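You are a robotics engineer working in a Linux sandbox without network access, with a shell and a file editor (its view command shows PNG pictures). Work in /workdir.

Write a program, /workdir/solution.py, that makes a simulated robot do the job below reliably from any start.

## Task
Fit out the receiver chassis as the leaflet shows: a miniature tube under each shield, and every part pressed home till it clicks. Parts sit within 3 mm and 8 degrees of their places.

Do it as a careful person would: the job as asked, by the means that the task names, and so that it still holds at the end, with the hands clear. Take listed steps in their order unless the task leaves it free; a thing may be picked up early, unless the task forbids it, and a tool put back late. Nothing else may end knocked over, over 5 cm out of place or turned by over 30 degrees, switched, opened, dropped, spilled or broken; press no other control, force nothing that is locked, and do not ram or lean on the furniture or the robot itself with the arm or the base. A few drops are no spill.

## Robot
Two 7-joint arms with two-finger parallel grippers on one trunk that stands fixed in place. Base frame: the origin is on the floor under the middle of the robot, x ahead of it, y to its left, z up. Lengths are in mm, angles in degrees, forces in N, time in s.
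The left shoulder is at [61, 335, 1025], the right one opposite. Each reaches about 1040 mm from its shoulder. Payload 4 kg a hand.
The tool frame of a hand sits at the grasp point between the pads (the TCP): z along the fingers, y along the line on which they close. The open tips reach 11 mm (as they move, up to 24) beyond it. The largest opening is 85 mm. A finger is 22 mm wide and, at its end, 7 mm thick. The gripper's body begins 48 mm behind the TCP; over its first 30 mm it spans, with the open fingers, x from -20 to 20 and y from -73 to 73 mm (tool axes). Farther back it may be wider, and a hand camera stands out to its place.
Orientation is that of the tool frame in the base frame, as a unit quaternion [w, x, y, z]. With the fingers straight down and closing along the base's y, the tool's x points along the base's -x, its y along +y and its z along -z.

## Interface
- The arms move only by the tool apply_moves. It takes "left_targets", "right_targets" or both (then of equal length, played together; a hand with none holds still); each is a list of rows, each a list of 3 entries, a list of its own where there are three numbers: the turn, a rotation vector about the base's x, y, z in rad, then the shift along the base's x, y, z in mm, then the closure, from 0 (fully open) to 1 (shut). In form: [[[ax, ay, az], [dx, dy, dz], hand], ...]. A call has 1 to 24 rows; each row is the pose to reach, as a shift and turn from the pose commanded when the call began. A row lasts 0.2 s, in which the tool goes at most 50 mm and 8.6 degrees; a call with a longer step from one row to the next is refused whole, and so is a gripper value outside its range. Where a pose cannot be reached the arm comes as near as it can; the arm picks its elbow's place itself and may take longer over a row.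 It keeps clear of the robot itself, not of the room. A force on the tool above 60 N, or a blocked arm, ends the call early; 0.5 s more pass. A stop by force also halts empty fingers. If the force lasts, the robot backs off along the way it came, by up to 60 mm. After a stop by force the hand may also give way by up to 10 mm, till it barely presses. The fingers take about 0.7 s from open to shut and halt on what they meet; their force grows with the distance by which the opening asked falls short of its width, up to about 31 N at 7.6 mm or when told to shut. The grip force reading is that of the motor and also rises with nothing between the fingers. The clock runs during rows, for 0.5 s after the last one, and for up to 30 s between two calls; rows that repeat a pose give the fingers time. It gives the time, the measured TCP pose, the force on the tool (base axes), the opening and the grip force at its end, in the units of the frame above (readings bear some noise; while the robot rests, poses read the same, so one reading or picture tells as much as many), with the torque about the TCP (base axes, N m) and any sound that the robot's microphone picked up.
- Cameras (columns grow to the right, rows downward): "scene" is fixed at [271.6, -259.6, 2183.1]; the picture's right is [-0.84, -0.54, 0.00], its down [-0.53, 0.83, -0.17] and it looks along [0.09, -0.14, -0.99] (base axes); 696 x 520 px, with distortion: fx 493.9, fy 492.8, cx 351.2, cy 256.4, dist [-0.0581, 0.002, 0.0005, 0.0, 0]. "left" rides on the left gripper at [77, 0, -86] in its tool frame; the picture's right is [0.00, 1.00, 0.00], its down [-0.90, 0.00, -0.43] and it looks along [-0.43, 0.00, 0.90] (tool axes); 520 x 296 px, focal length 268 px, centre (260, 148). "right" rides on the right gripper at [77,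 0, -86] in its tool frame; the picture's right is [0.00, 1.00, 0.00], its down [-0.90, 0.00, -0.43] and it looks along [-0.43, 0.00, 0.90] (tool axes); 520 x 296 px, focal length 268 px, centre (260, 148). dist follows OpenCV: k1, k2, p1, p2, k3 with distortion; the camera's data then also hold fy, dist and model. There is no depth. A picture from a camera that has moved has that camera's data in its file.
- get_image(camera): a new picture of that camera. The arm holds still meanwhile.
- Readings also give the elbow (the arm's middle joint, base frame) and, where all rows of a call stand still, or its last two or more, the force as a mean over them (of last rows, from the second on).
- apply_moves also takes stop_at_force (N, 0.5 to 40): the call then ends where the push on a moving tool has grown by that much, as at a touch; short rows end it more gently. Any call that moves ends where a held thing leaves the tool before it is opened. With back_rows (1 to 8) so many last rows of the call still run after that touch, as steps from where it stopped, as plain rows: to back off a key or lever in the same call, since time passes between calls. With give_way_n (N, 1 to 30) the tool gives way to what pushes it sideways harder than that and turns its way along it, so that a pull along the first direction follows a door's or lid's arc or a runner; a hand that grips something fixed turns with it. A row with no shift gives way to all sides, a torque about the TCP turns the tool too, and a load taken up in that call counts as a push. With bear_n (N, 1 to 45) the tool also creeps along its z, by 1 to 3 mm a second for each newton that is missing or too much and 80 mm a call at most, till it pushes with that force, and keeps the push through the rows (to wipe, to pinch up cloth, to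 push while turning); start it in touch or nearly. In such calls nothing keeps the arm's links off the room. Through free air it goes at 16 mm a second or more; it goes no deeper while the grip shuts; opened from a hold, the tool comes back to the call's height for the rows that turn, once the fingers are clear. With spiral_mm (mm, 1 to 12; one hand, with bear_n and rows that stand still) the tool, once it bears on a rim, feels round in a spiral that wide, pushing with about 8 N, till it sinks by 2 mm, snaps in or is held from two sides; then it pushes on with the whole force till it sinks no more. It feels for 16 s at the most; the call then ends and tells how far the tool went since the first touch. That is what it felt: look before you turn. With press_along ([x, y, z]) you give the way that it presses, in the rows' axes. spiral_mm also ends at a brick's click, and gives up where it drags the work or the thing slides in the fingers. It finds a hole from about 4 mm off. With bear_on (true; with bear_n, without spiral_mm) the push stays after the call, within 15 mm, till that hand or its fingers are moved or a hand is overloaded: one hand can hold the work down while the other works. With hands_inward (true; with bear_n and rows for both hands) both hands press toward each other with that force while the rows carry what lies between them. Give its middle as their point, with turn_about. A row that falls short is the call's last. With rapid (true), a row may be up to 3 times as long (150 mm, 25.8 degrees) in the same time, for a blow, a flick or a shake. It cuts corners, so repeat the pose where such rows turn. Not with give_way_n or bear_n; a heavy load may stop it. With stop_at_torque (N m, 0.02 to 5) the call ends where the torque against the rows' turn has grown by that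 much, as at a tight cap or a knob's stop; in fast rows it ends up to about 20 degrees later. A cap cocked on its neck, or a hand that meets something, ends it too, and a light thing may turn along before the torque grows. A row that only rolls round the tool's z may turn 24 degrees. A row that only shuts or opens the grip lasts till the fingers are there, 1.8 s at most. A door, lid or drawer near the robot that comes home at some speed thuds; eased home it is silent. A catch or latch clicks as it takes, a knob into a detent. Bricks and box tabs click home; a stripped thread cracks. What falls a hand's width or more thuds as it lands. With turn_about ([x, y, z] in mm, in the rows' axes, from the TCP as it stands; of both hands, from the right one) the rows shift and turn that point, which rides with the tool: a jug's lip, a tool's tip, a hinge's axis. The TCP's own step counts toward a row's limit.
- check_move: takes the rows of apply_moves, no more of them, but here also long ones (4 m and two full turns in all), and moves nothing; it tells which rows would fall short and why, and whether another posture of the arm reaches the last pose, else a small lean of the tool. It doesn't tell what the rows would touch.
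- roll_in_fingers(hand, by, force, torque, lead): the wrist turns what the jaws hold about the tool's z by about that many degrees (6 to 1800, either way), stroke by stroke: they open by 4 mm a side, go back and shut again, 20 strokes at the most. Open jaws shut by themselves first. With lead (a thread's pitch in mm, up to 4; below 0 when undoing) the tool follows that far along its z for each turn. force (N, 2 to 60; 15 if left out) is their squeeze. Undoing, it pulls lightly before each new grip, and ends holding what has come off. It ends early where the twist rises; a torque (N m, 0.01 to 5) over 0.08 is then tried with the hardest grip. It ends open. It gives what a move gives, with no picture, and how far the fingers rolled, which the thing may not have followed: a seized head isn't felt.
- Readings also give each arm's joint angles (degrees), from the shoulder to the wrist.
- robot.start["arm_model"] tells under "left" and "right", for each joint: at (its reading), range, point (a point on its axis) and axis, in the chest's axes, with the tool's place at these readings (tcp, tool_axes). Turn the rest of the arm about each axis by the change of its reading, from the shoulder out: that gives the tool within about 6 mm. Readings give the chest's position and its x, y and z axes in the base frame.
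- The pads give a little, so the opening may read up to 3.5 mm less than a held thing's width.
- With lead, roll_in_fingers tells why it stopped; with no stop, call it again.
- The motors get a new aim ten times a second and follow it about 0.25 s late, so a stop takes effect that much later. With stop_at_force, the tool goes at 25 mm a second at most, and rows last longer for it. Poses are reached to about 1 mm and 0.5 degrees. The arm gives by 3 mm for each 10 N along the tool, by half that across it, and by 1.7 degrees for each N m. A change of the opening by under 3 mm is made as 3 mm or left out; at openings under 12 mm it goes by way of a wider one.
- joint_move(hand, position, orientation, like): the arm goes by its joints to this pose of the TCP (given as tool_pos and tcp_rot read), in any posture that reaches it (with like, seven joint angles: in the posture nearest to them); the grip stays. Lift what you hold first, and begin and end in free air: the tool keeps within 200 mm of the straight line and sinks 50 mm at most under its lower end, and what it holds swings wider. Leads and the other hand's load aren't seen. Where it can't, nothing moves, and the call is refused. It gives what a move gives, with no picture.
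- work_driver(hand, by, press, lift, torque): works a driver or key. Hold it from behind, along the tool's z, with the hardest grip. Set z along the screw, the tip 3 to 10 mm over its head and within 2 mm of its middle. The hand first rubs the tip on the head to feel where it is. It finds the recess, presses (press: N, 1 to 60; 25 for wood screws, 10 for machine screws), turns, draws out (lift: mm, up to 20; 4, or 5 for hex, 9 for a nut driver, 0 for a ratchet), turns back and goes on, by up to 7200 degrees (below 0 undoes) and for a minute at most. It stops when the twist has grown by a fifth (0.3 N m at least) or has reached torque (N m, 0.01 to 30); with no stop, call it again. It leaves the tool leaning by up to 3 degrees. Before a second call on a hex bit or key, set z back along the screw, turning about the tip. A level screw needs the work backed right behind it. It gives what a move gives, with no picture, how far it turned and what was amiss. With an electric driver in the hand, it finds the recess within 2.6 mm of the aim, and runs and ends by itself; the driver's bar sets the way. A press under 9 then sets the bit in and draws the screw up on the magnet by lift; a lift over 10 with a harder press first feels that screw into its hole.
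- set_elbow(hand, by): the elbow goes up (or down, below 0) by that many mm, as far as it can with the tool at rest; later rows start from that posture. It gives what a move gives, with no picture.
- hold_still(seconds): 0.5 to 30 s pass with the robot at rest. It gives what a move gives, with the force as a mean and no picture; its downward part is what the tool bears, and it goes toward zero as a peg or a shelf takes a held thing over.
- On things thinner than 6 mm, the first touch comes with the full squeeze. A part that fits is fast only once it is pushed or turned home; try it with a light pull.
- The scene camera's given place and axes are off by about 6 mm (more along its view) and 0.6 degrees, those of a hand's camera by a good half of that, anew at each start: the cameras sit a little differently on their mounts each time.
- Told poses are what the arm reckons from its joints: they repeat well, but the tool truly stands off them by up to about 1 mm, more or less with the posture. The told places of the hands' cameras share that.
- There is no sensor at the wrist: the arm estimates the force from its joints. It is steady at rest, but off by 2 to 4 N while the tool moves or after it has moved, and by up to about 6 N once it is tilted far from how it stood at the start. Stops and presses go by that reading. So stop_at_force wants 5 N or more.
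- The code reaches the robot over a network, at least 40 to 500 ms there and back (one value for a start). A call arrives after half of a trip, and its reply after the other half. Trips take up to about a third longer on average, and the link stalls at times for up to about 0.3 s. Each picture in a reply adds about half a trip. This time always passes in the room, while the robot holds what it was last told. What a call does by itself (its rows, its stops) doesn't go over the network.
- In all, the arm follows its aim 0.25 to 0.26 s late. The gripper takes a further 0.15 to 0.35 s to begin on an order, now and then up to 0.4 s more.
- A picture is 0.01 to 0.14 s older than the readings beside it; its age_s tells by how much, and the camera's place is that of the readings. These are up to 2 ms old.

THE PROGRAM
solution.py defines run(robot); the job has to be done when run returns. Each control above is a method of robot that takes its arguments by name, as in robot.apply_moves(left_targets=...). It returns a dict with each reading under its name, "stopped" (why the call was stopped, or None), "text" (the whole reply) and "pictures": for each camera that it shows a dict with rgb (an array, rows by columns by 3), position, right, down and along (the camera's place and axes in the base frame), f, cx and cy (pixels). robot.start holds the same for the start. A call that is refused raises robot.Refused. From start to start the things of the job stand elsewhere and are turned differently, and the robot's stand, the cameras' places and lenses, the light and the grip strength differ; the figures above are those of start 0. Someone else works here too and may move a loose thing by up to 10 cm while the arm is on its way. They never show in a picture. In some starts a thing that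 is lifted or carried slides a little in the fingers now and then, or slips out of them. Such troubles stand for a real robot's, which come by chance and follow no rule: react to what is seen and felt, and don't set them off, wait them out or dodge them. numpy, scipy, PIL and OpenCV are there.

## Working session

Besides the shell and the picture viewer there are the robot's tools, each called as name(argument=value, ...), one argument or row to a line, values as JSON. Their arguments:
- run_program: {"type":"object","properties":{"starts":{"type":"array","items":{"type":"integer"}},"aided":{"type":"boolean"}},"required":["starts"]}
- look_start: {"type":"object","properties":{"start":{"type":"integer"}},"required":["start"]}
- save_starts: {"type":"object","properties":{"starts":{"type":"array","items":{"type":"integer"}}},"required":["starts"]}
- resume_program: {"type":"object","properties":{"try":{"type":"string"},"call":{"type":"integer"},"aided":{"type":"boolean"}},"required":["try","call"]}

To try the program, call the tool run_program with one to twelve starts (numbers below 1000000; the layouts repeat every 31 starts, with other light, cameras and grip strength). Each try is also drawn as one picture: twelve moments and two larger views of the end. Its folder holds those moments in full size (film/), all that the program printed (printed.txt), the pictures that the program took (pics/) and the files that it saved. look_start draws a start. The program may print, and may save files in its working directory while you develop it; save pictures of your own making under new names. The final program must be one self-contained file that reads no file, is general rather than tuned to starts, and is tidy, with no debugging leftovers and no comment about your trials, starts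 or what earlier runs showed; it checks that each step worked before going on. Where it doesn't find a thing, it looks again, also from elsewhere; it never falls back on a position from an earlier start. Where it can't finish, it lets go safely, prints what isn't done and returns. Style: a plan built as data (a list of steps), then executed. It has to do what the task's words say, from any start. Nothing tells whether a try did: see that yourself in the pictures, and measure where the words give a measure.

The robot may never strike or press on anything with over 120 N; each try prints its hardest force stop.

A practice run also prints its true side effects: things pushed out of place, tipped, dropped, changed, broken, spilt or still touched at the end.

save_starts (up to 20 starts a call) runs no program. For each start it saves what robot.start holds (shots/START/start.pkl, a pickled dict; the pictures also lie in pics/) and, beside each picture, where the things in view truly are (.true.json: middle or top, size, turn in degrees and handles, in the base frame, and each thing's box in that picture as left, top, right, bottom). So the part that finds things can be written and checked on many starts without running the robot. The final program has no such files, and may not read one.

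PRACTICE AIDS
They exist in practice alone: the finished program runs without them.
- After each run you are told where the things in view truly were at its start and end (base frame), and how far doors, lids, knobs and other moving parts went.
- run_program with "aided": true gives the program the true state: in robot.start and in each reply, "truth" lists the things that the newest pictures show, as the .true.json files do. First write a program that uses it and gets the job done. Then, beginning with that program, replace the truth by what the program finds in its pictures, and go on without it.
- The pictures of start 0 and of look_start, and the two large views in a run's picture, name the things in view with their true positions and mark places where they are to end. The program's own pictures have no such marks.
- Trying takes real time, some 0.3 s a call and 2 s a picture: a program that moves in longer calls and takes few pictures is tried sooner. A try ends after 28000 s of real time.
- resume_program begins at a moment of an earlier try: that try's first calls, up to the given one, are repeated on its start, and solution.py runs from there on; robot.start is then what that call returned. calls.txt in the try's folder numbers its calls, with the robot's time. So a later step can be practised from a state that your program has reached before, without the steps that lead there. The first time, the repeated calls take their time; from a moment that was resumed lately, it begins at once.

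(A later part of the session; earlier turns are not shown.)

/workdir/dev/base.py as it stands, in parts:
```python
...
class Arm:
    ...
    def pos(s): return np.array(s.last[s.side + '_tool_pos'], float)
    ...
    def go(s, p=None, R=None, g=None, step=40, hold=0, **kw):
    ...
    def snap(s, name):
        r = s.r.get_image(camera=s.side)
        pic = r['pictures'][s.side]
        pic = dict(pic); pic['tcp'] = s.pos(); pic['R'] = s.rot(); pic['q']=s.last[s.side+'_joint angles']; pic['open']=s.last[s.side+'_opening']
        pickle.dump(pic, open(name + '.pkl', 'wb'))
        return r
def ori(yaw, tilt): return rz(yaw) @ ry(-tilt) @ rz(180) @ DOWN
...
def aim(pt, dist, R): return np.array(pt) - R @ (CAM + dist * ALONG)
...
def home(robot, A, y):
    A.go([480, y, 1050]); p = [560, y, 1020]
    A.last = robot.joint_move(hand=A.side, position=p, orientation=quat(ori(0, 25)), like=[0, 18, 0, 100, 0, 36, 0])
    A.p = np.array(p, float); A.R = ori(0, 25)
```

```bash
cd /workdir; cat dev/ba.py; cat dev/view.py; cat dev/e5.py
```

```text
import pickle,numpy as np,cv2,glob,sys
from scipy.optimize import least_squares
from scipy.ndimage import map_coordinates
from scipy.spatial.transform import Rotation as Rot
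np.set_printoptions(precision=2,suppress=True,linewidth=200)
CAMR=np.array([[0,1,0],[-.9026,0,-.4305],[-.4305,0,.9026]]).T
CAMP=np.array([76.8,0,-85.2])
def campose(p,c,mode):
    if mode=='cam': R=np.c_[p['right'],p['down'],p['along']]; o=p['position']
    else: R=p['R']@CAMR; o=p['tcp']+p['R']@CAMP
    return o+R@c[:3], R@Rot.from_rotvec(np.radians(c[3:6])).as_matrix()
def proj(p,cam,X,df=0,dc=(0,0)):
    Y=(X-cam[0])@cam[1]; return Y[...,:2]/Y[...,2:]*(p['f']+df)+[p['cx']-.5+dc[0],p['cy']-.5+dc[1]]
def circle(u,v,r,z0,z1,pol,n=24):
    a=np.arange(n)*2*np.pi/n; N=np.c_[np.cos(a),np.sin(a)]
    return np.c_[[u,v]+r*N,np.full(n,z0),np.full(n,z1),N,np.full(n,pol)]
def rect(u,v,a,b,z0,z1,pol,na=4,nb=4,m=2.5):
    o=[]
    for s in(-1,1):
        o+=[[u+s*a,v+t,z0,z1,s,0,pol] for t in np.linspace(-b+m,b-m,nb)]
        o+=[[u+t,v+s*b,z0,z1,0,s,pol] for t in np.linspace(-a+m,a-m,na)]
    return np.array(o)
def place(M,pose,o):
    c,s=np.cos(np.radians(pose[3])),np.sin(np.radians(pose[3])); R=np.array([[c,-s],[s,c]])
    xy=M[:,:2]@R.T+pose[:2]; N=M[:,4:6]@R.T
    front=((o[:2]-xy)*N).sum(1)>0
    return np.c_[xy,np.where(front,M[:,2],M[:,3])+pose[2]],np.c_[N,0*N[:,0]]
def fingers(p):
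    m=np.zeros(p['rgb'].shape[:2],np.uint8)
    for s in(1,-1):
        cv2.fillPoly(m,[np.array([[260+s*(260-x),y] for x,y in [(140,180),(172,180),(180,235),(150,296),(0,296),(0,262),(85,238)]])],1)
    return m
def search(p,cam,X,N,pol,rng,img=None):
    uv=proj(p,cam,X); T=np.cross([0,0,1.],N); t=proj(p,cam,X+T*.5)-uv; t/=np.linalg.norm(t,axis=1)[:,None]
    n=np.c_[t[:,1],-t[:,0]]; n*=np.sign(((proj(p,cam,X+N*.5)-uv)*n).sum(1))[:,None]
    s=np.arange(-rng-1,rng+1.01,.25)
    Q=uv[:,None,None]+s[None,:,None,None]*n[:,None,None]+np.array([-1,0,1])[None,None,:,None]*t[:,None,None]
    im=p['rgb'].astype(np.float32)
    V=np.stack([map_coordinates(im[...,k],[Q[...,1],Q[...,0]],order=1).mean(2) for k in range(3)],-1)
    G=V[:,8:]-V[:,:-8]; s=s[4:-4]
    G=np.where(pol[:,None]==0,np.linalg.norm(G,axis=2)/1.7,np.where(abs(pol[:,None])==2,G[...,2]*pol[:,None]/2,np.where(abs(pol[:,None])==3,(G[...,0]-G[...,1])*pol[:,None]/3*1.5,G.mean(2)*pol[:,None])))
    k=np.argmax(G*(1-.3*(s/rng)**2),1); g=G[np.arange(len(G)),k]
    W=np.maximum(G-.6*g[:,None],0)*(abs(s[None]-s[k][:,None])<1.6)
    d=(W*s).sum(1)/(W.sum(1)+1e-9)
    ok=(g>15)&(uv[:,0]>4)&(uv[:,0]<515)&(uv[:,1]>4)&(uv[:,1]<291)&(abs(s[k])<rng-.1)
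    ok&=fingers(p)[np.clip(uv[:,1].astype(int),0,295),np.clip(uv[:,0].astype(int),0,519)]==0
    return uv+d[:,None]*n,n,ok
def solve(P,model,g0,poses0,mode='cam',rngs=(6,4,2.5,2,2),c0=None,pri=None,out=None,extra=False):
    names=list(g0); sides=sorted({p['side'] for p in P})
    x=np.r_[[g0[k] for k in names],np.ravel(poses0),np.ravel([c0[s] for s in sides]),0,0,0]; x0=x.copy()
    ng=len(names); no=len(poses0)
    def un(x): return dict(zip(names,x[:ng])),x[ng:ng+4*no].reshape(-1,4),dict(zip(sides,x[ng+4*no:-3].reshape(-1,6)))
    def geo(x):
        g,poses,c=un(x); Ms=model(g); o=[]
        for p in P:
            cam=campose(p,c[p['side']],mode); XN=[place(M,q,cam[0]) for M,q in zip(Ms,poses)]
            o.append((cam,np.vstack([a for a,b in XN]),np.vstack([b for a,b in XN]),np.concatenate([M[:,6] for M in Ms])))
        return o
    for rng in rngs:
        obs=[search(p,cam,X,N,pol,rng) for p,(cam,X,N,pol) in zip(P,geo(x))]
        def f(x,split=False):
            r=[((proj(p,cam,X,x[-3],x[-2:])-m)*n).sum(1)[ok] for p,(cam,X,N,pol),(m,n,ok) in zip(P,geo(x),obs)]
            return r if split else np.r_[np.concatenate(r),(x-x0)[:-3]*.05,x[-3:]*(0.01 if extra else 100)]
        x=least_squares(f,x,loss='cauchy',f_scale=.4*max(1,rng/2),max_nfev=8).x
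    r=f(x,True); print(mode,'median abs',np.median(abs(np.concatenate(r))).round(3),np.array([np.median(abs(a)) if len(a) else 0 for a in r]))
    g,poses,c=un(x); print({k:round(float(v),2) for k,v in g.items()}); print(poses,c,x[-3:])
    if out:
        ims=[]
        for p,(cam,X,N,pol),(m,n,ok) in list(zip(P,geo(x),obs))[:6]:
            im=cv2.resize(p['rgb'][:,:,::-1],None,fx=2,fy=2,interpolation=cv2.INTER_CUBIC)
            for q,k in zip(proj(p,cam,X),ok): cv2.circle(im,tuple(((q+.5)*2-.5).round().astype(int).tolist()),1,(0,255,0) if k else (0,0,255),-1)
            ims.append(im)
        cv2.imwrite(out,np.vstack([np.hstack(ims[i:i+2]) for i in range(0,6,2)]))
    return g,poses,c
def load(pats):
    P=[]
    for pat in pats:
        for f in sorted(glob.glob(pat)):
            p=pickle.load(open(f,'rb')); p['side']='left' if 'L' in f.split('/')[-1] else 'right'; P.append(p)
    return P
def chassis(g):
    M=[rect(0,0,g['a'],g['b'],0,0,-1,14,28,5)]
    for i in range(5):
        M.append(circle(g['ru'],g['rv']-g['rp']*i,g['rr'],0,g['rh'],1))
    for i in range(7):
        v=g['mv']+g['mp']*(3-i)
        if i%2==0: M.append(circle(g['mu'],v,g['mr'],0,g['mh'],1,16))
        else:
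            M.append(rect(g['su'],v,g['sa'],g['sa'],0,g['sh'],1)); M.append(circle(g['du'],v,g['dr'],0,0,2,12))
            M.append(rect(g['su'],v,g['hole'],g['hole'],g['sh'],g['sh'],1,2,2))
    return [np.vstack(M)]
if __name__=='__main__':
    P=load(['runs/005_start0/cR*.pkl','runs/005_start0/rR00.pkl'])
    g0=dict(a=85,b=160,ru=52.5,rv=52,rp=47,rr=17,rh=2,mv=0,mp=44,mu=-4,su=-4,mr=10.5,mh=6,sa=12,sh=2,du=-25,dr=5.5,hole=6.5)
    c0={'right':np.array([0.4,-3.42,-1.2,-0.48,-0.53,0.35])}
    for mode in('cam','tool'):
        solve(P,chassis,g0,[[660.5,-166,786.5,0]],mode,c0=c0,out='v/a.png')
    solve(P,chassis,g0,[[660.5,-166,786.5,0]],'cam',c0=c0,extra=True)
import sys,pickle,cv2,numpy as np
# usage: view.py out scale cols files...
out,scale,cols=sys.argv[1],float(sys.argv[2]),int(sys.argv[3])
ims=[]
for f in sys.argv[4:]:
    im=pickle.load(open(f,'rb'))['rgb'][:,:,::-1] if f.endswith('pkl') else cv2.imread(f)
    im=cv2.resize(np.ascontiguousarray(im),None,fx=scale,fy=scale,interpolation=cv2.INTER_CUBIC)
    cv2.putText(im,f.split('/')[-1],(5,15),0,0.5,(0,255,255),1)
    ims.append(im)
while len(ims)%cols: ims.append(ims[0]*0)
cv2.imwrite(out,np.vstack([np.hstack(ims[i:i+cols]) for i in range(0,len(ims),cols)]))
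CH = (659.5, -165.7, 788.1, -0.03); RL = (696.3, 110.3, 754.7, -3.2); RR = (676.6, -413.7, 755.2, -2.3)
def run(robot):
    R = Arm(robot, 'right'); L = Arm(robot, 'left')
    home(robot, L, 400); home(robot, R, -330)
    def job(A, name, rack, ru, rv, dia, gh, zg, phi, tilt):
        R0 = ori(rack[3] + phi, tilt); base = world(rack, ru, rv, 0); p0 = base + [0, 0, gh] - R0[:, 2] * zg
        g = 1 - (dia + 7) / 85
        A.go([p0[0], p0[1], 930], R0, g=g)
        settle(A, p0 + [0, 0, 45], R0); A.go(A.p - [0, 0, 45], step=15)
        A.go(g=1.0); brief(A, name); pg = A.p.copy(); Rg = A.R.copy()
        bt = A.rot().T @ (base - A.pos()); at = A.rot().T @ np.array([0, 0, 1.])
        A.go(A.p + [0, 0, 25], step=8); A.go([A.p[0], A.p[1], 940], step=30)
        A.go([700, -60, 960], ori(40, 50)); A.go([700, -20, 950], ori(45, 90 + tilt), hold=2)
        b = A.pos() + A.rot() @ bt; ax = A.rot() @ at
        L.go(aim(b + 15 * ax, 215, ori(-45, 25)), ori(-45, 25), hold=2); L.snap('pL_' + name)
        pickle.dump((b, ax), open(name + '.pk', 'wb'))
        L.go([600, 330, 1100], ori(-20, 25))
        A.go([700, -60, 960], ori(40, 50)); A.go([pg[0], pg[1], 940], Rg)
        A.last = robot.joint_move(hand=A.side, position=list(A.p), orientation=quat(A.R), like=[0, 40, 0, 80, 0, 36, 0])
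        settle(A, pg + [0, 0, 20], Rg); A.go(A.p - [0, 0, 20], step=4); brief(A, ' back')
        A.go(g=g); A.go([A.p[0], A.p[1], 930], step=25)
    L.go([600, 330, 1100], ori(-20, 25))
    job(R, 'short', RR, 104, -25, 28, 48, 18, 0, 25)
    job(R, 'cap', RR, 104, 25, 34, 58, 18, 0, 25)
    job(R, 'mini', RR, 0, 25, 18, 32, 18, 0, 20)
    job(R, 'shield', RR, 0, -25, 26, 44, 18, 0, 20)
    job(R, 'can', RR, 52, 25, 22, 42, 18, 0, 20)
    job(R, 'knob', RR, -104, 25, 25, 12, 19, 0, 15)
    job(R, 'tall', RL, 104, 25, 34, 66, 18, 20, 38)
    job(R, 'red', RL, 52, -25, 26, 42, 18, 10, 32)
```

View /workdir/start0/pics/000_scene.png

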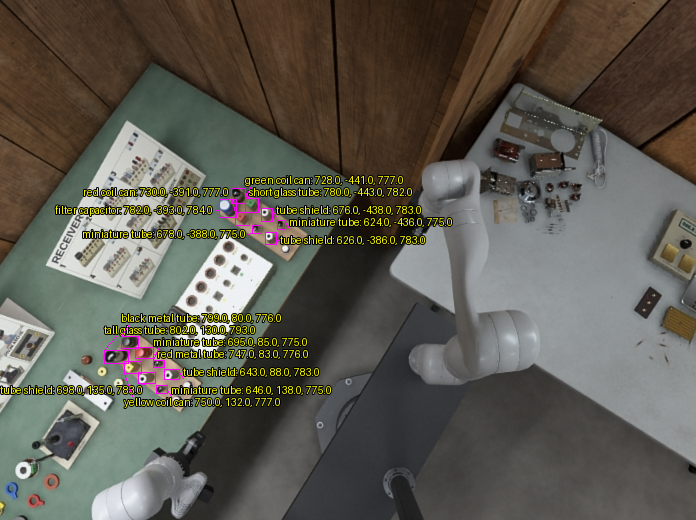

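```bash
cd /workdir; ls runs/005_start0 runs/006_start0 runs/007_start0 runs/008_start0 | head -150; cat dev/e2.py dev/e3.py dev/e4.py; cat dev/t3.py | head -60
```

```text
runs/005_start0:
cL00.pkl
cL01.pkl
cL02.pkl
cL03.pkl
cR00.pkl
cR01.pkl
cR02.pkl
cR03.pkl
cR04.pkl
cR05.pkl
cR06.pkl
cR07.pkl
cR08.pkl
cR09.pkl
cR10.pkl
cR11.pkl
calls.txt
film
film.png
pics
printed.txt
rL00.pkl
rL01.pkl
rL02.pkl
rL03.pkl
rL04.pkl
rL05.pkl
rL06.pkl
rR00.pkl
rR01.pkl
rR02.pkl
rR03.pkl
rR04.pkl
rR05.pkl
solution.py

runs/006_start0:
calls.txt
can_0.pkl
can_1.pkl
can_2.pkl
can_3.pkl
can_4.pkl
cap_0.pkl
cap_1.pkl
cap_2.pkl
cap_3.pkl
cap_4.pkl
film
film.png
knob_0.pkl
knob_1.pkl
knob_2.pkl
knob_3.pkl
knob_4.pkl
mini_0.pkl
mini_1.pkl
mini_2.pkl
mini_3.pkl
mini_4.pkl
pics
printed.txt
shield_0.pkl
shield_1.pkl
shield_2.pkl
shield_3.pkl
shield_4.pkl
short_0.pkl
short_1.pkl
short_2.pkl
short_3.pkl
short_4.pkl
solution.py

runs/007_start0:
calls.txt
film
film.png
gL0.pkl
gL1.pkl
gL2.pkl
gL3.pkl
gL4.pkl
pics
pose0.pk
pose1.pk
pose2.pk
pose3.pk
pose4.pk
printed.txt
solution.py

runs/008_start0:
calls.txt
can.pk
cap.pk
film
film.png
knob.pk
mini.pk
pL_can.pkl
pL_cap.pkl
pL_knob.pkl
pL_mini.pkl
pL_red.pkl
pL_shield.pkl
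pL_short.pkl
pL_tall.pkl
pics
printed.txt
red.pk
shield.pk
short.pk
solution.py
tall.pk
def run(robot):
    R = Arm(robot, 'right'); L = Arm(robot, 'left')
    for A, p, like in ((L, [560, 330, 1020], [0, 18, 0, 100, 0, 36, 0]), (R, [560, -330, 1020], [0, 18, 0, 100, 0, 36, 0])):
        A.go([480, p[1], 1050])
        A.last = robot.joint_move(hand=A.side, position=p, orientation=quat(ori(0, 25)), like=like)
        print(A.last['text']); A.p = np.array(p, float); A.R = ori(0, 25)
    def shot(A, name, pt, dist, yaw, tilt):
        Rm = ori(yaw, tilt); p = aim(pt, dist, Rm)
        r = A.go(p, Rm, hold=2)
        print(name, np.round(p, 1), np.round(A.pos() - p, 2), np.round(np.degrees(Rot.from_matrix(A.rot() @ Rm.T).as_rotvec()), 2), r[A.side + '_joint angles'], r[A.side + '_wrist_force'])
        A.snap(name)
    c = [690, -150, 785]
    for i, (pt, d, yaw, tilt) in enumerate([(c, 330, 0, 25), (c, 230, 0, 25), ([690, -80, 785], 220, 0, 25), ([690, -230, 785], 220, 0, 25), (c, 260, 45, 25), (c, 260, 80, 20),
             (c, 260, -45, 25), ([660, -200, 785], 260, -70, 15), (c, 260, 0, 45), (c, 260, 0, 62), ([640, -150, 785], 260, 0, 10), ([700, -60, 785], 260, 30, 60)]):
        shot(R, 'cR%02d' % i, pt, d, yaw, tilt)
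    c = [677, -413, 790]
    for i, (pt, d, yaw, tilt) in enumerate([(c, 300, 0, 25), ([740, -413, 790], 230, 0, 30), ([600, -413, 780], 210, 0, 25), (c, 260, -40, 30), (c, 260, -40, 60), (c, 260, 0, 60)]):
        shot(R, 'rR%02d' % i, pt, d, yaw, tilt)
    R.go([560, -400, 1020], ori(0, 25))
    c = [696, 110, 790]
    for i, (pt, d, yaw, tilt) in enumerate([(c, 300, 0, 25), ([750, 110, 790], 230, -10, 30), ([620, 110, 780], 210, 0, 25), (c, 260, -50, 30), (c, 270, -60, 60), (c, 260, 0, 60), (c, 260, 40, 40)]):
        shot(L, 'rL%02d' % i, pt, d, yaw, tilt)
    for i, (pt, d, yaw, tilt) in enumerate([([690, -80, 785], 280, -20, 30), ([690, -130, 785], 260, -40, 35), ([660, -100, 785], 260, -80, 25), ([660, -80, 785], 240, 0, 25)]):
        shot(L, 'cL%02d' % i, pt, d, yaw, tilt)
CH = (659.5, -165.7, 788.1, -0.03); RL = (696.3, 110.3, 754.7, -3.2); RR = (676.6, -413.7, 755.2, -2.3)
def run(robot):
    R = Arm(robot, 'right'); L = Arm(robot, 'left')
    home(robot, L, 400); home(robot, R, -330)
    def job(A, name, rack, ru, rv, cu, cv, seat, dia, gh, zg, plug, phi, tilt, clear=0):
        R0 = ori(rack[3] + phi, tilt); p0 = world(rack, ru, rv, gh) - R0[:, 2] * zg
        R1 = ori(CH[3] + phi, tilt); p1 = world(CH, cu, cv, seat + gh) - R1[:, 2] * zg
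        g = 1 - (dia + 10) / 85
        A.go([p0[0], p0[1], 930], R0, g=g); A.snap(name + '_0')
        settle(A, p0 + [0, 0, 45], R0); A.go(A.p - [0, 0, 45], step=15); brief(A, name + ' at')
        print('   err', np.round(A.pos() - p0, 1), A.last[A.side + '_joint angles'])
        A.go(g=1.0); brief(A, ' shut'); A.snap(name + '_1')
        A.go(A.p + [0, 0, 25], step=8); brief(A, ' lifted')
        A.go([A.p[0], A.p[1], 900 + gh], step=30)
        A.go([p1[0], p1[1], 900 + gh], R1); A.snap(name + '_2')
        e = settle(A, p1 + [0, 0, plug + 5], R1); brief(A, ' hover'); print('   err', np.round(e, 1), A.last[A.side + '_joint angles']); A.snap(name + '_3')
        A.go(A.p - [0, 0, 3], step=3)
        k = plug + 2
        while k > -10:
            st = 2 if k < 12 else 6
            A.go(A.p - [0, 0, st], step=2); k -= st
            brief(A, '  k=%d d=%s' % (k, np.round(A.pos() - p1, 1)))
            if A.last[A.side + '_wrist_force'][2] > 34 or 'click' in A.last['text']: break
        print([l for l in A.last['text'].split('\n') if not l.startswith(('left', 'right', 'chest'))])
        A.go([A.p[0], A.p[1], A.pos()[2] + 0.5]); brief(A, ' relax')
        A.go(g=g); brief(A, ' open'); A.snap(name + '_4')
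        A.go([A.p[0], A.p[1], 930], step=25)
    job(R, 'short', RR, 104, -25, 52, -41.3, 3, 28, 42, 12, 12, 0, 25)
    job(R, 'cap', RR, 104, 25, 52, 51.7, 3, 34, 52, 12, 12, 0, 25)
    job(R, 'mini', RR, 0, 25, -4, -132, 6.5, 18, 27, 12, 7, 0, 20)
    job(R, 'shield', RR, 0, -25, -4, -132, 0, 26, 40, 12, 55, 0, 20)
    job(R, 'can', RR, 52, 25, -4, 88, 2.5, 22, 38, 12, 8, 0, 20)
    job(R, 'knob', RR, -104, 25, -58, -88, 3, 26, 12, 19, 16, 0, 15)
def run(robot):
    R = Arm(robot, 'right'); L = Arm(robot, 'left')
    home(robot, L, 400); home(robot, R, -330)
    R.go([700, -60, 950], ori(40, 50)); R.go([700, -20, 930], ori(45, 90))
    L.go([640, 300, 1120], ori(-45, 25)); L.go(aim([680, -40, 930], 260, ori(-45, 25)), ori(-45, 25))
    for i, (roll, o) in enumerate([(0, 85), (0, 44), (0, 28), (90, 28), (90, 85)]):
        R.go(R=ori(45, 90) @ rz(roll), g=1 - o / 85, hold=3); L.snap('gL%d' % i)
        pickle.dump((R.pos(), R.rot(), R.last['right_opening']), open('pose%d.pk' % i, 'wb')); brief(R, 'x')
import sys; sys.path.insert(0,'dev')
from ba import *
def chassis2():
    M=[rect(0,0,85.1,160.1,0,0,-1,14,28,5)]
    for i in range(5): M.append(circle(52,51.7-46.5*i,16.85,0,3.5,1))
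    for i in range(7):
        v=44*(3-i)
        if i%2==0: M.append(circle(-4,v,10.3,0,6.5,1,16))
        else: M.append(rect(-4,v,11.86,11.86,0,2.5,1)); M.append(circle(-25,v,5.3,0,0,2,12))
    return np.vstack(M)
def hexa(u,v,r,h):
    o=[]
    for k in range(6):
        a=np.radians(60*k); n=np.array([np.cos(a),np.sin(a)]); t=np.array([-n[1],n[0]])
        for s in(-1.8,0,1.8): o.append([*(np.array([u,v])+r*n+s*t),0,h,*n,1])
    return np.array(o)
def model(g):
    M=[chassis2()]
    for i,v in enumerate((88,0,-88)): M.append(hexa(g['u'],g['v%d'%i],g['r'],g['h']))
    for i in range(5): M.append(circle(g['ru'],g['r%d'%i],g['rr'],0,g['rh'],1))
    return [np.vstack(M)]
P=load(['runs/005_start0/cR0[0-7].pkl','runs/005_start0/cR10.pkl','runs/005_start0/rR0[02].pkl','runs/005_start0/cL*.pkl','runs/005_start0/rL0[0245].pkl'])
c0={'left': np.array([ 3.42,  3.48, -6.84, -0.19, -0.2 , -0.04]), 'right': np.array([-0.42, -1.63, -1.2 , -0.12, -0.4 ,  0.24])}
g,poses,c=solve(P,model,dict(u=-58,v0=88,v1=0,v2=-88,r=6,h=3,ru=52,r0=52,r1=5,r2=-41,r3=-88,r4=-134,rr=17,rh=3.5),[[659.5,-165.7,788.1,0]],'tool',c0=c0,rngs=(3,2,2))
pose=poses[0]
def draw(f,cen,size,curves,S=10):
    p=pickle.load(open(f,'rb')); side='left' if 'L' in f.split('/')[-1] else 'right'; cam=campose(p,c[side],'tool')
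    Rz=Rot.from_euler('z',pose[3],degrees=True).as_matrix(); W=lambda X:np.array(X)@Rz.T+pose[:3]
    o=np.round(proj(p,cam,W(cen))).astype(int)-size//2
    im=cv2.getRectSubPix(p['rgb'][:,:,::-1].copy(),(size,size),tuple((o+(size-1)/2).tolist())); im=(255*(im/255.)**.7).astype(np.uint8)
    im=cv2.resize(im,None,fx=S,fy=S,interpolation=cv2.INTER_CUBIC)
    for X in curves:
        q=(proj(p,cam,W(X))-o+.5)*S-.5
        cv2.polylines(im,[np.round(q).astype(np.int32)],True,(0,255,0),1)
    return im
a=np.linspace(0,2*np.pi,40); ring=lambda u,v,r,z:np.c_[u+r*np.cos(a),v+r*np.sin(a),0*a+z]
box=lambda u,v,p,q,z:np.array([[u+p,v+q,z],[u+p,v-q,z],[u-p,v-q,z],[u-p,v+q,z]])
ims=[draw('runs/005_start0/'+f+'.pkl',[g['u'],v,8],40,[ring(g['u'],v,3,z) for z in(3,17)]) for f,v in(('cR01',0),('cR02',-88),('rR02',-88),('rL02',88),('rL04',88))]
ims2=[draw('runs/005_start0/'+f+'.pkl',[53,118,30],133,[box(52,118,25,32,0),box(52,118,25,32,48),box(52,118,15,21,62)],3) for f in('cR02','cR09','cR11','rL04','rL05')]
ims2=[cv2.resize(i,(400,400)) for i in ims2]
cv2.imwrite('v/a.png',np.vstack([np.hstack(ims),np.hstack(ims2)]))
```

```bash
cd /workdir; ls shots/3 shots/3/pics; cat shots/3/pics/*scene*.true.json | head -c 1500; python3 dev/view.py v/a.png 1.5 2 $(ls runs/005_start0/cR*.pkl | head -2) $(ls runs/005_start0/rR*.pkl | head -2) $(ls runs/005_start0/rL*.pkl | head -2)
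```

```text
shots/3:
pics
start.pkl

shots/3/pics:
000_left.json
000_left.png
000_left.true.json
000_right.json
000_right.png
000_right.true.json
000_scene.json
000_scene.png
000_scene.true.json
{"time_s": 0.0, "things": [{"name": "filter capacitor", "centre": [771.0, -397.0, 784.0], "size": [34.0, 34.0, 82.0], "yaw": -71.0, "tilt": 0, "foot_top_z": [743.0, 825.0], "box": [278, 154, 291, 175]}, {"name": "tall glass tube", "centre": [758.0, 125.0, 793.0], "size": [34.0, 34.0, 100.0], "yaw": -86.0, "tilt": 0, "foot_top_z": [743.0, 843.0], "box": [111, 169, 132, 190]}, {"name": "short glass tube", "centre": [788.0, -444.0, 782.0], "size": [31.0, 31.0, 78.0], "yaw": -71.0, "tilt": 0, "foot_top_z": [743.0, 821.0], "box": [294, 151, 305, 169]}, {"name": "black metal tube", "centre": [761.0, 75.0, 776.0], "size": [31.0, 31.0, 66.0], "yaw": -86.0, "tilt": 0, "foot_top_z": [743.0, 809.0], "box": [132, 173, 147, 188]}, {"name": "red metal tube", "centre": [710.0, 71.0, 776.0], "size": [31.0, 31.0, 66.0], "yaw": -86.0, "tilt": 0, "foot_top_z": [743.0, 809.0], "box": [132, 187, 147, 202]}, {"name": "miniature tube", "centre": [602.0, 114.0, 775.0], "size": [18.0, 18.0, 54.0], "yaw": -86.0, "tilt": 0, "foot_top_z": [748.0, 802.0], "box": [118, 222, 129, 232]}, {"name": "tube shield", "centre": [606.0, 64.0, 783.0], "size": [26.0, 25.0, 56.0], "yaw": -86.0, "tilt": 0, "foot_top_z": [755.0, 811.0], "box": [131, 215, 146, 231]}, {"name": "miniature tube", "centre": [658.0, 68.0, 775.0], "size": [18.0, 18.0, 54.0], "yaw": -86.0, "tilt": 0, "foot_top_z": [748.0, 802.0], "box": [134, 204, 144, 215]}, {"name": "tube shield", "centre": [654.0, 118.0, 783.0], "size": [26.0, 25.0, 56.0], "
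```

View /workdir/v/a.png

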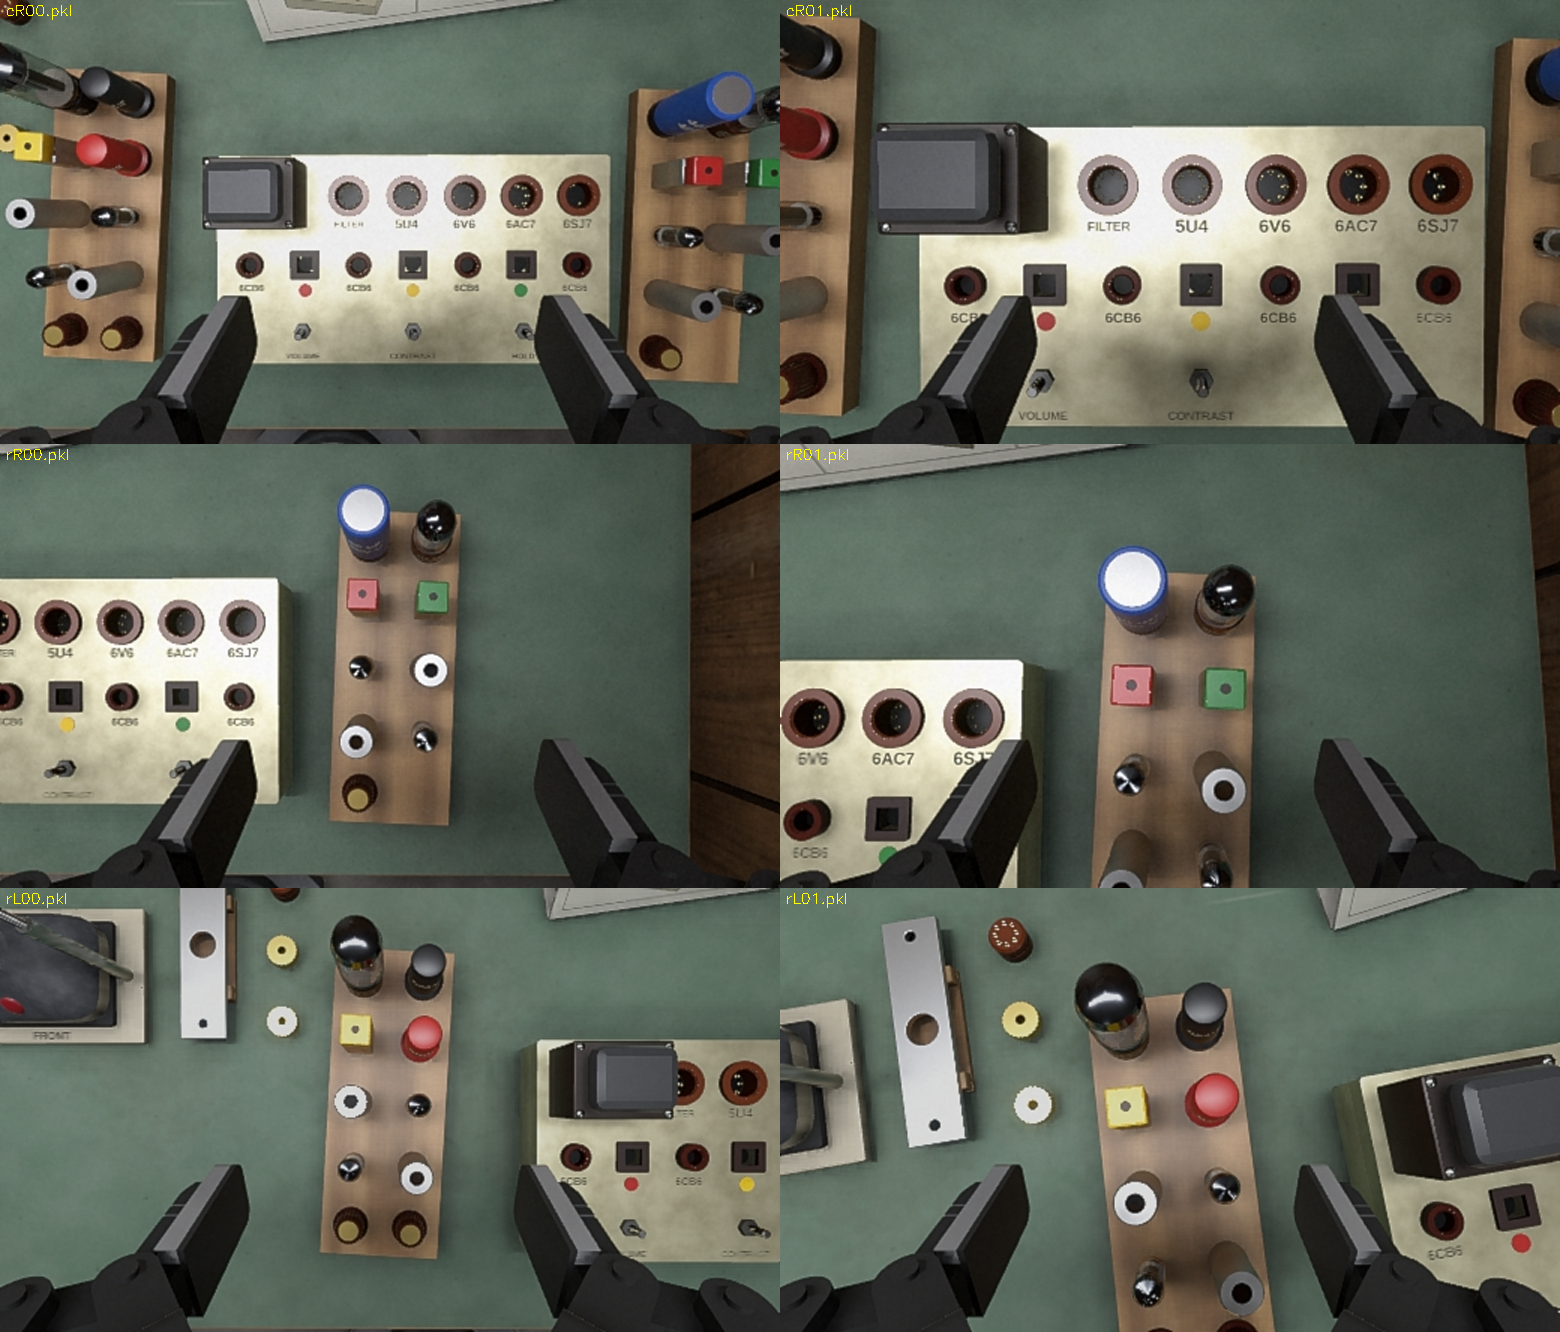

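```bash
cd /workdir; cat > dev/e6.py <<'EOF'
def run(robot):
    R = Arm(robot, 'right'); L = Arm(robot, 'left')
    home(robot, L, 420); home(robot, R, -330)
    def shot(A, name, pt, dist, yaw, tilt):
        Rm = ori(yaw, tilt); p = aim(pt, dist, Rm)
        r = A.go(p, Rm, hold=1)
        print(name, np.round(p, 1), np.round(A.pos() - p, 2), r[A.side + '_joint angles'])
        A.snap(name)
    c = [670, -170, 788]
    for i, (pt, d, yaw, tilt) in enumerate([([670,-200,788], 400, 0, 25), ([680, -400, 770], 300, 0, 25), ([680,-280,788], 280, -35, 25), (c, 270, 0, 45), (c, 270, 40, 25), (c, 250, 10, 8)]):
        shot(R, 'sR%02d' % i, pt, d, yaw, tilt)
    R.go([520, -420, 1050], ori(0, 25))
    for i, (pt, d, yaw, tilt) in enumerate([([690, 90, 770], 320, 0, 25), ([680,0,780], 280, 15, 25), ([680,-60,788], 280, -20, 45), ([670,-120,788], 270, -55, 25), ([660,-60,788], 260, -25, 10)]):
        shot(L, 'sL%02d' % i, pt, d, yaw, tilt)
EOF
cat dev/base.py dev/e6.py > solution.py
```

```text
(no output)
```

run_program(
  starts=[32,33,34,35,36,37,38,39,40,41,42,43],
)

```text
start 32: the program ran to its end; ended at 48 s after 27 calls; force stops 0; side effects: none; picture: runs/009_start32/film.png
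truly, at the start (base frame, mm): filter capacitor middle [785.0, -427.0, 784.0], turned -94.0 degrees; tall glass tube middle [785.0, 93.0, 793.0], turned -102.0 degrees; short glass tube middle [781.0, -477.0, 782.0], turned -94.0 degrees; black metal tube middle [774.0, 44.0, 776.0], turned -102.0 degrees; red metal tube middle [723.0, 55.0, 776.0], turned -102.0 degrees; miniature tube middle [632.0, 126.0, 775.0], turned -102.0 degrees; tube shield middle [621.0, 78.0, 783.0], turned -102.0 degrees; miniature tube middle [672.0, 66.0, 775.0], turned -102.0 degrees; tube shield middle [683.0, 115.0, 783.0], turned -102.0 degrees; miniature tube middle [626.0, -465.0, 775.0], turned -94.0 degrees; tube shield middle [629.0, -415.0, 783.0], turned -94.0 degrees; miniature tube middle [681.0, -419.0, 775.0], turned -94.0 degrees; tube shield middle [678.0, -469.0, 783.0], turned -94.0 degrees; red coil can middle [733.0, -423.0, 777.0], turned -94.0 degrees; yellow coil can middle [734.0, 104.0, 777.0], turned -102.0 degrees; green coil can middle [729.0, -473.0, 777.0], turned -94.0 degrees
truly, at the end (base frame, mm): filter capacitor middle [785.0, -427.0, 784.0], turned -94.0 degrees; tall glass tube middle [785.0, 93.0, 793.0], turned -102.0 degrees; short glass tube middle [781.0, -477.0, 782.0], turned -94.0 degrees; black metal tube middle [774.0, 44.0, 776.0], turned -102.0 degrees; red metal tube middle [723.0, 55.0, 776.0], turned -102.0 degrees; miniature tube middle [632.0, 126.0, 775.0], turned -102.0 degrees; tube shield middle [621.0, 78.0, 783.0], turned -102.0 degrees; miniature tube middle [672.0, 66.0, 775.0], turned -102.0 degrees; tube shield middle [683.0, 115.0, 783.0], turned -102.0 degrees; miniature tube middle [626.0, -465.0, 775.0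], turned -94.0 degrees; tube shield middle [629.0, -415.0, 783.0], turned -94.0 degrees; miniature tube middle [681.0, -419.0, 775.0], turned -94.0 degrees; tube shield middle [678.0, -469.0, 783.0], turned -94.0 degrees; red coil can middle [733.0, -423.0, 777.0], turned -94.0 degrees; yellow coil can middle [734.0, 104.0, 777.0], turned -102.0 degrees; green coil can middle [729.0, -473.0, 777.0], turned -94.0 degrees
sR00 [ 639.6 -200.  1078. ] [ 0.02 -0.1  -0.22] [13.9, 22.2, -3.3, 78.1, 10.1, 56.1, -20.8]
sR01 [ 648.8 -400.   960. ] [-0.17 -0.6   0.09] [-13.5, 27.4, -6.9, 93.0, -0.2, 35.0, 8.1]
sR02 [ 654.3 -262.   958. ] [ 0.01 -0.    0.1 ] [38.6, 35.7, 37.4, 85.1, -4.3, 46.8, -42.5]
sR03 [ 585.7 -170.   927.6] [-0.31  0.1  -0.49] [60.2, 29.0, 44.6, 123.4, 9.8, -6.8, -37.3]
sR04 [ 645.9 -190.2  948. ] [-0.09 -0.27 -0.1 ] [-18.5, 37.6, -41.6, 88.2, 19.5, 40.0, 15.8]
sR05 [ 680.5 -168.1  931.1] [ 0.38  0.54 -0.03] [4.7, 47.0, -23.1, 60.3, 19.5, 68.1, -15.8]
sL00 [658.9  90.  980. ] [-0.34 -0.2   0.09] [27.2, 33.7, 0.2, 77.6, 15.0, 47.2, -35.2]
sL01 [649.7  -8.1 950. ] [-0.28  0.02 -0.  ] [42.6, 44.1, 8.3, 63.9, 16.4, 57.4, -59.3]
sL02 [597.6 -30.  937. ] [-0.05  0.53  0.28] [59.1, 33.2, 26.9, 105.6, 40.1, 1.6, -61.6]
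sL03 [652.  -94.2 948. ] [ 0.35 -0.08  0.2 ] [15.6, 51.7, -38.6, 58.7, 26.6, 53.4, 7.9]
sL04 [667.6 -63.5 941.1] [ 0.13 -0.57  0.34] [27.4, 60.2, -25.8, 31.1, 24.6, 81.9, -15.4]

start 33: the program ran to its end; ended at 53 s after 27 calls; force stops 0; side effects: none; picture: runs/009_start33/film.png
truly, at the start (base frame, mm): filter capacitor middle [749.0, -386.0, 784.0], turned -78.0 degrees; tall glass tube middle [759.0, 138.0, 793.0], turned -85.0 degrees; short glass tube middle [760.0, -435.0, 782.0], turned -78.0 degrees; black metal tube middle [763.0, 88.0, 776.0], turned -85.0 degrees; red metal tube middle [711.0, 83.0, 776.0], turned -85.0 degrees; miniature tube middle [603.0, 124.0, 775.0], turned -85.0 degrees; tube shield middle [607.0, 75.0, 783.0], turned -85.0 degrees; miniature tube middle [659.0, 79.0, 775.0], turned -85.0 degrees; tube shield middle [655.0, 129.0, 783.0], turned -85.0 degrees; miniature tube middle [607.0, -468.0, 775.0], turned -78.0 degrees; tube shield middle [597.0, -419.0, 783.0], turned -78.0 degrees; miniature tube middle [647.0, -408.0, 775.0], turned -78.0 degrees; tube shield middle [658.0, -457.0, 783.0], turned -78.0 degrees; red coil can middle [698.0, -397.0, 777.0], turned -78.0 degrees; yellow coil can middle [707.0, 133.0, 777.0], turned -85.0 degrees; green coil can middle [709.0, -446.0, 777.0], turned -78.0 degrees
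truly, at the end (base frame, mm): filter capacitor middle [749.0, -386.0, 784.0], turned -78.0 degrees; tall glass tube middle [759.0, 138.0, 793.0], turned -85.0 degrees; short glass tube middle [760.0, -435.0, 782.0], turned -78.0 degrees; black metal tube middle [763.0, 88.0, 776.0], turned -85.0 degrees; red metal tube middle [711.0, 83.0, 776.0], turned -85.0 degrees; miniature tube middle [603.0, 124.0, 775.0], turned -85.0 degrees; tube shield middle [607.0, 75.0, 783.0], turned -85.0 degrees; miniature tube middle [659.0, 79.0, 775.0], turned -85.0 degrees; tube shield middle [655.0, 129.0, 783.0], turned -85.0 degrees; miniature tube middle [607.0, -468.0, 775.0], turned -78.0 degrees; tube shield middle [597.0, -419.0, 783.0], turned -78.0 degrees; miniature tube middle [647.0, -408.0, 775.0], turned -78.0 degrees; tube shield middle [658.0, -457.0, 783.0], turned -78.0 degrees; red coil can middle [698.0, -397.0, 777.0], turned -78.0 degrees; yellow coil can middle [707.0, 133.0, 777.0], turned -85.0 degrees; green coil can middle [709.0, -446.0, 777.0], turned -78.0 degrees
sR00 [ 639.6 -200.  1078. ] [-0.28  0.6  -0.02] [15.3, 22.1, -1.3, 78.3, 9.0, 55.9, -20.0]
sR01 [ 648.8 -400.   960. ] [-0.27 -0.4  -0.21] [-12.5, 27.3, -5.4, 93.1, -1.8, 34.8, 9.4]
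sR02 [ 654.3 -262.   958. ] [0.11 0.4  0.2 ] [38.9, 35.9, 37.8, 85.0, -4.6, 46.9, -42.6]
sR03 [ 585.7 -170.   927.6] [-0.31 -0.2   0.31] [60.1, 28.9, 44.5, 123.5, 9.6, -7.0, -37.0]
sR04 [ 645.9 -190.2  948. ] [-0.39 -0.37  0.7 ] [-18.4, 37.6, -41.5, 87.8, 19.2, 40.6, 16.1]
sR05 [ 680.5 -168.1  931.1] [0.58 0.54 0.37] [4.8, 47.0, -22.9, 60.3, 19.4, 68.0, -15.9]
sL00 [658.9  90.  980. ] [-0.14 -0.9  -0.21] [27.7, 33.8, 1.0, 77.3, 14.4, 47.5, -34.9]
sL01 [649.7  -8.1 950. ] [-0.08 -0.18 -0.2 ] [42.8, 44.5, 8.9, 63.2, 15.5, 58.1, -58.8]
sL02 [597.6 -30.  937. ] [-0.75  0.03 -0.32] [58.5, 33.0, 26.2, 105.6, 39.3, 1.7, -60.4]
sL03 [652.  -94.2 948. ] [-0.05 -0.38  0.1 ] [15.8, 51.6, -38.4, 58.6, 26.6, 53.6, 7.7]
sL04 [667.6 -63.5 941.1] [-0.27 -0.57 -0.06] [27.3, 59.8, -25.7, 32.0, 24.5, 81.1, -15.7]

start 34: the program ran to its end; ended at 53 s after 27 calls; force stops 0; side effects: none; picture: runs/009_start34/film.png
truly, at the start (base frame, mm): filter capacitor middle [771.0, -397.0, 784.0], turned -71.0 degrees; tall glass tube middle [758.0, 125.0, 793.0], turned -86.0 degrees; short glass tube middle [788.0, -444.0, 782.0], turned -71.0 degrees; black metal tube middle [761.0, 75.0, 776.0], turned -86.0 degrees; red metal tube middle [710.0, 71.0, 776.0], turned -86.0 degrees; miniature tube middle [602.0, 114.0, 775.0], turned -86.0 degrees; tube shield middle [606.0, 64.0, 783.0], turned -86.0 degrees; miniature tube middle [658.0, 68.0, 775.0], turned -86.0 degrees; tube shield middle [654.0, 118.0, 783.0], turned -86.0 degrees; miniature tube middle [641.0, -496.0, 775.0], turned -71.0 degrees; tube shield middle [624.0, -448.0, 783.0], turned -71.0 degrees; miniature tube middle [673.0, -431.0, 775.0], turned -71.0 degrees; tube shield middle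 [690.0, -478.0, 783.0], turned -71.0 degrees; red coil can middle [722.0, -414.0, 777.0], turned -71.0 degrees; yellow coil can middle [706.0, 121.0, 777.0], turned -86.0 degrees; green coil can middle [739.0, -461.0, 777.0], turned -71.0 degrees
truly, at the end (base frame, mm): filter capacitor middle [771.0, -397.0, 784.0], turned -71.0 degrees; tall glass tube middle [758.0, 125.0, 793.0], turned -86.0 degrees; short glass tube middle [788.0, -444.0, 782.0], turned -71.0 degrees; black metal tube middle [761.0, 75.0, 776.0], turned -86.0 degrees; red metal tube middle [710.0, 71.0, 776.0], turned -86.0 degrees; miniature tube middle [602.0, 114.0, 775.0], turned -86.0 degrees; tube shield middle [606.0, 64.0, 783.0], turned -86.0 degrees; miniature tube middle [658.0, 68.0, 775.0], turned -86.0 degrees; tube shield middle [654.0, 118.0, 783.0], turned -86.0 degrees; miniature tube middle [641.0, -496.0, 775.0], turned -71.0 degrees; tube shield middle [624.0, -448.0, 783.0], turned -71.0 degrees; miniature tube middle [673.0, -431.0, 775.0], turned -71.0 degrees; tube shield middle [690.0, -478.0, 783.0], turned -71.0 degrees; red coil can middle [722.0, -414.0, 777.0], turned -71.0 degrees; yellow coil can middle [706.0, 121.0, 777.0], turned -86.0 degrees; green coil can middle [739.0, -461.0, 777.0], turned -71.0 degrees
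sR00 [ 639.6 -200.  1078. ] [-0.18  0.5   0.38] [15.0, 22.1, -1.6, 78.2, 8.9, 55.9, -19.7]
sR01 [ 648.8 -400.   960. ] [-0.27  0.1  -0.41] [-12.7, 27.4, -5.6, 93.2, -1.9, 34.8, 9.6]
sR02 [ 654.3 -262.   958. ] [-0.09  0.6   0.3 ] [38.7, 35.6, 37.6, 85.2, -4.8, 46.6, -42.3]
sR03 [ 585.7 -170.   927.6] [-0.11  0.   -0.09] [60.2, 29.0, 44.6, 123.6, 9.1, -7.2, -36.6]
sR04 [ 645.9 -190.2  948. ] [ 0.11 -0.17 -0.2 ] [-18.1, 37.5, -41.0, 88.0, 18.9, 40.1, 16.1]
sR05 [ 680.5 -168.1  931.1] [ 0.28  0.14 -0.53] [4.9, 46.9, -22.5, 60.6, 19.1, 67.7, -15.6]
sL00 [658.9  90.  980. ] [-0.24 -0.2  -0.11] [27.1, 33.7, 0.2, 77.4, 14.9, 47.4, -35.0]
sL01 [649.7  -8.1 950. ] [-0.38 -0.28 -0.1 ] [42.5, 44.4, 8.3, 63.3, 16.2, 58.1, -59.2]
sL02 [597.6 -30.  937. ] [ 0.05  0.03 -0.02] [58.2, 33.0, 25.9, 105.5, 40.2, 1.7, -61.2]
sL03 [652.  -94.2 948. ] [-0.45 -0.18 -0.1 ] [15.7, 51.5, -38.4, 59.0, 26.5, 53.2, 7.7]
sL04 [667.6 -63.5 941.1] [-0.27  0.33 -0.06] [27.4, 59.6, -25.5, 32.3, 24.6, 81.0, -16.1]

start 35: the program ran to its end; ended at 60 s after 27 calls; force stops 0; side effects: none; picture: runs/009_start35/film.png
truly, at the start (base frame, mm): filter capacitor middle [784.0, -404.0, 784.0], turned -76.0 degrees; tall glass tube middle [784.0, 94.0, 793.0], turned -95.0 degrees; short glass tube middle [796.0, -452.0, 782.0], turned -76.0 degrees; black metal tube middle [780.0, 44.0, 776.0], turned -95.0 degrees; red metal tube middle [728.0, 48.0, 776.0], turned -95.0 degrees; miniature tube middle [629.0, 107.0, 775.0], turned -95.0 degrees; tube shield middle [625.0, 57.0, 783.0], turned -95.0 degrees; miniature tube middle [676.0, 52.0, 775.0], turned -95.0 degrees; tube shield middle [680.0, 102.0, 783.0], turned -95.0 degrees; miniature tube middle [645.0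, -491.0, 775.0], turned -76.0 degrees; tube shield middle [633.0, -443.0, 783.0], turned -76.0 degrees; miniature tube middle [683.0, -430.0, 775.0], turned -76.0 degrees; tube shield middle [696.0, -478.0, 783.0], turned -76.0 degrees; red coil can middle [734.0, -417.0, 777.0], turned -76.0 degrees; yellow coil can middle [732.0, 98.0, 777.0], turned -95.0 degrees; green coil can middle [746.0, -465.0, 777.0], turned -76.0 degrees
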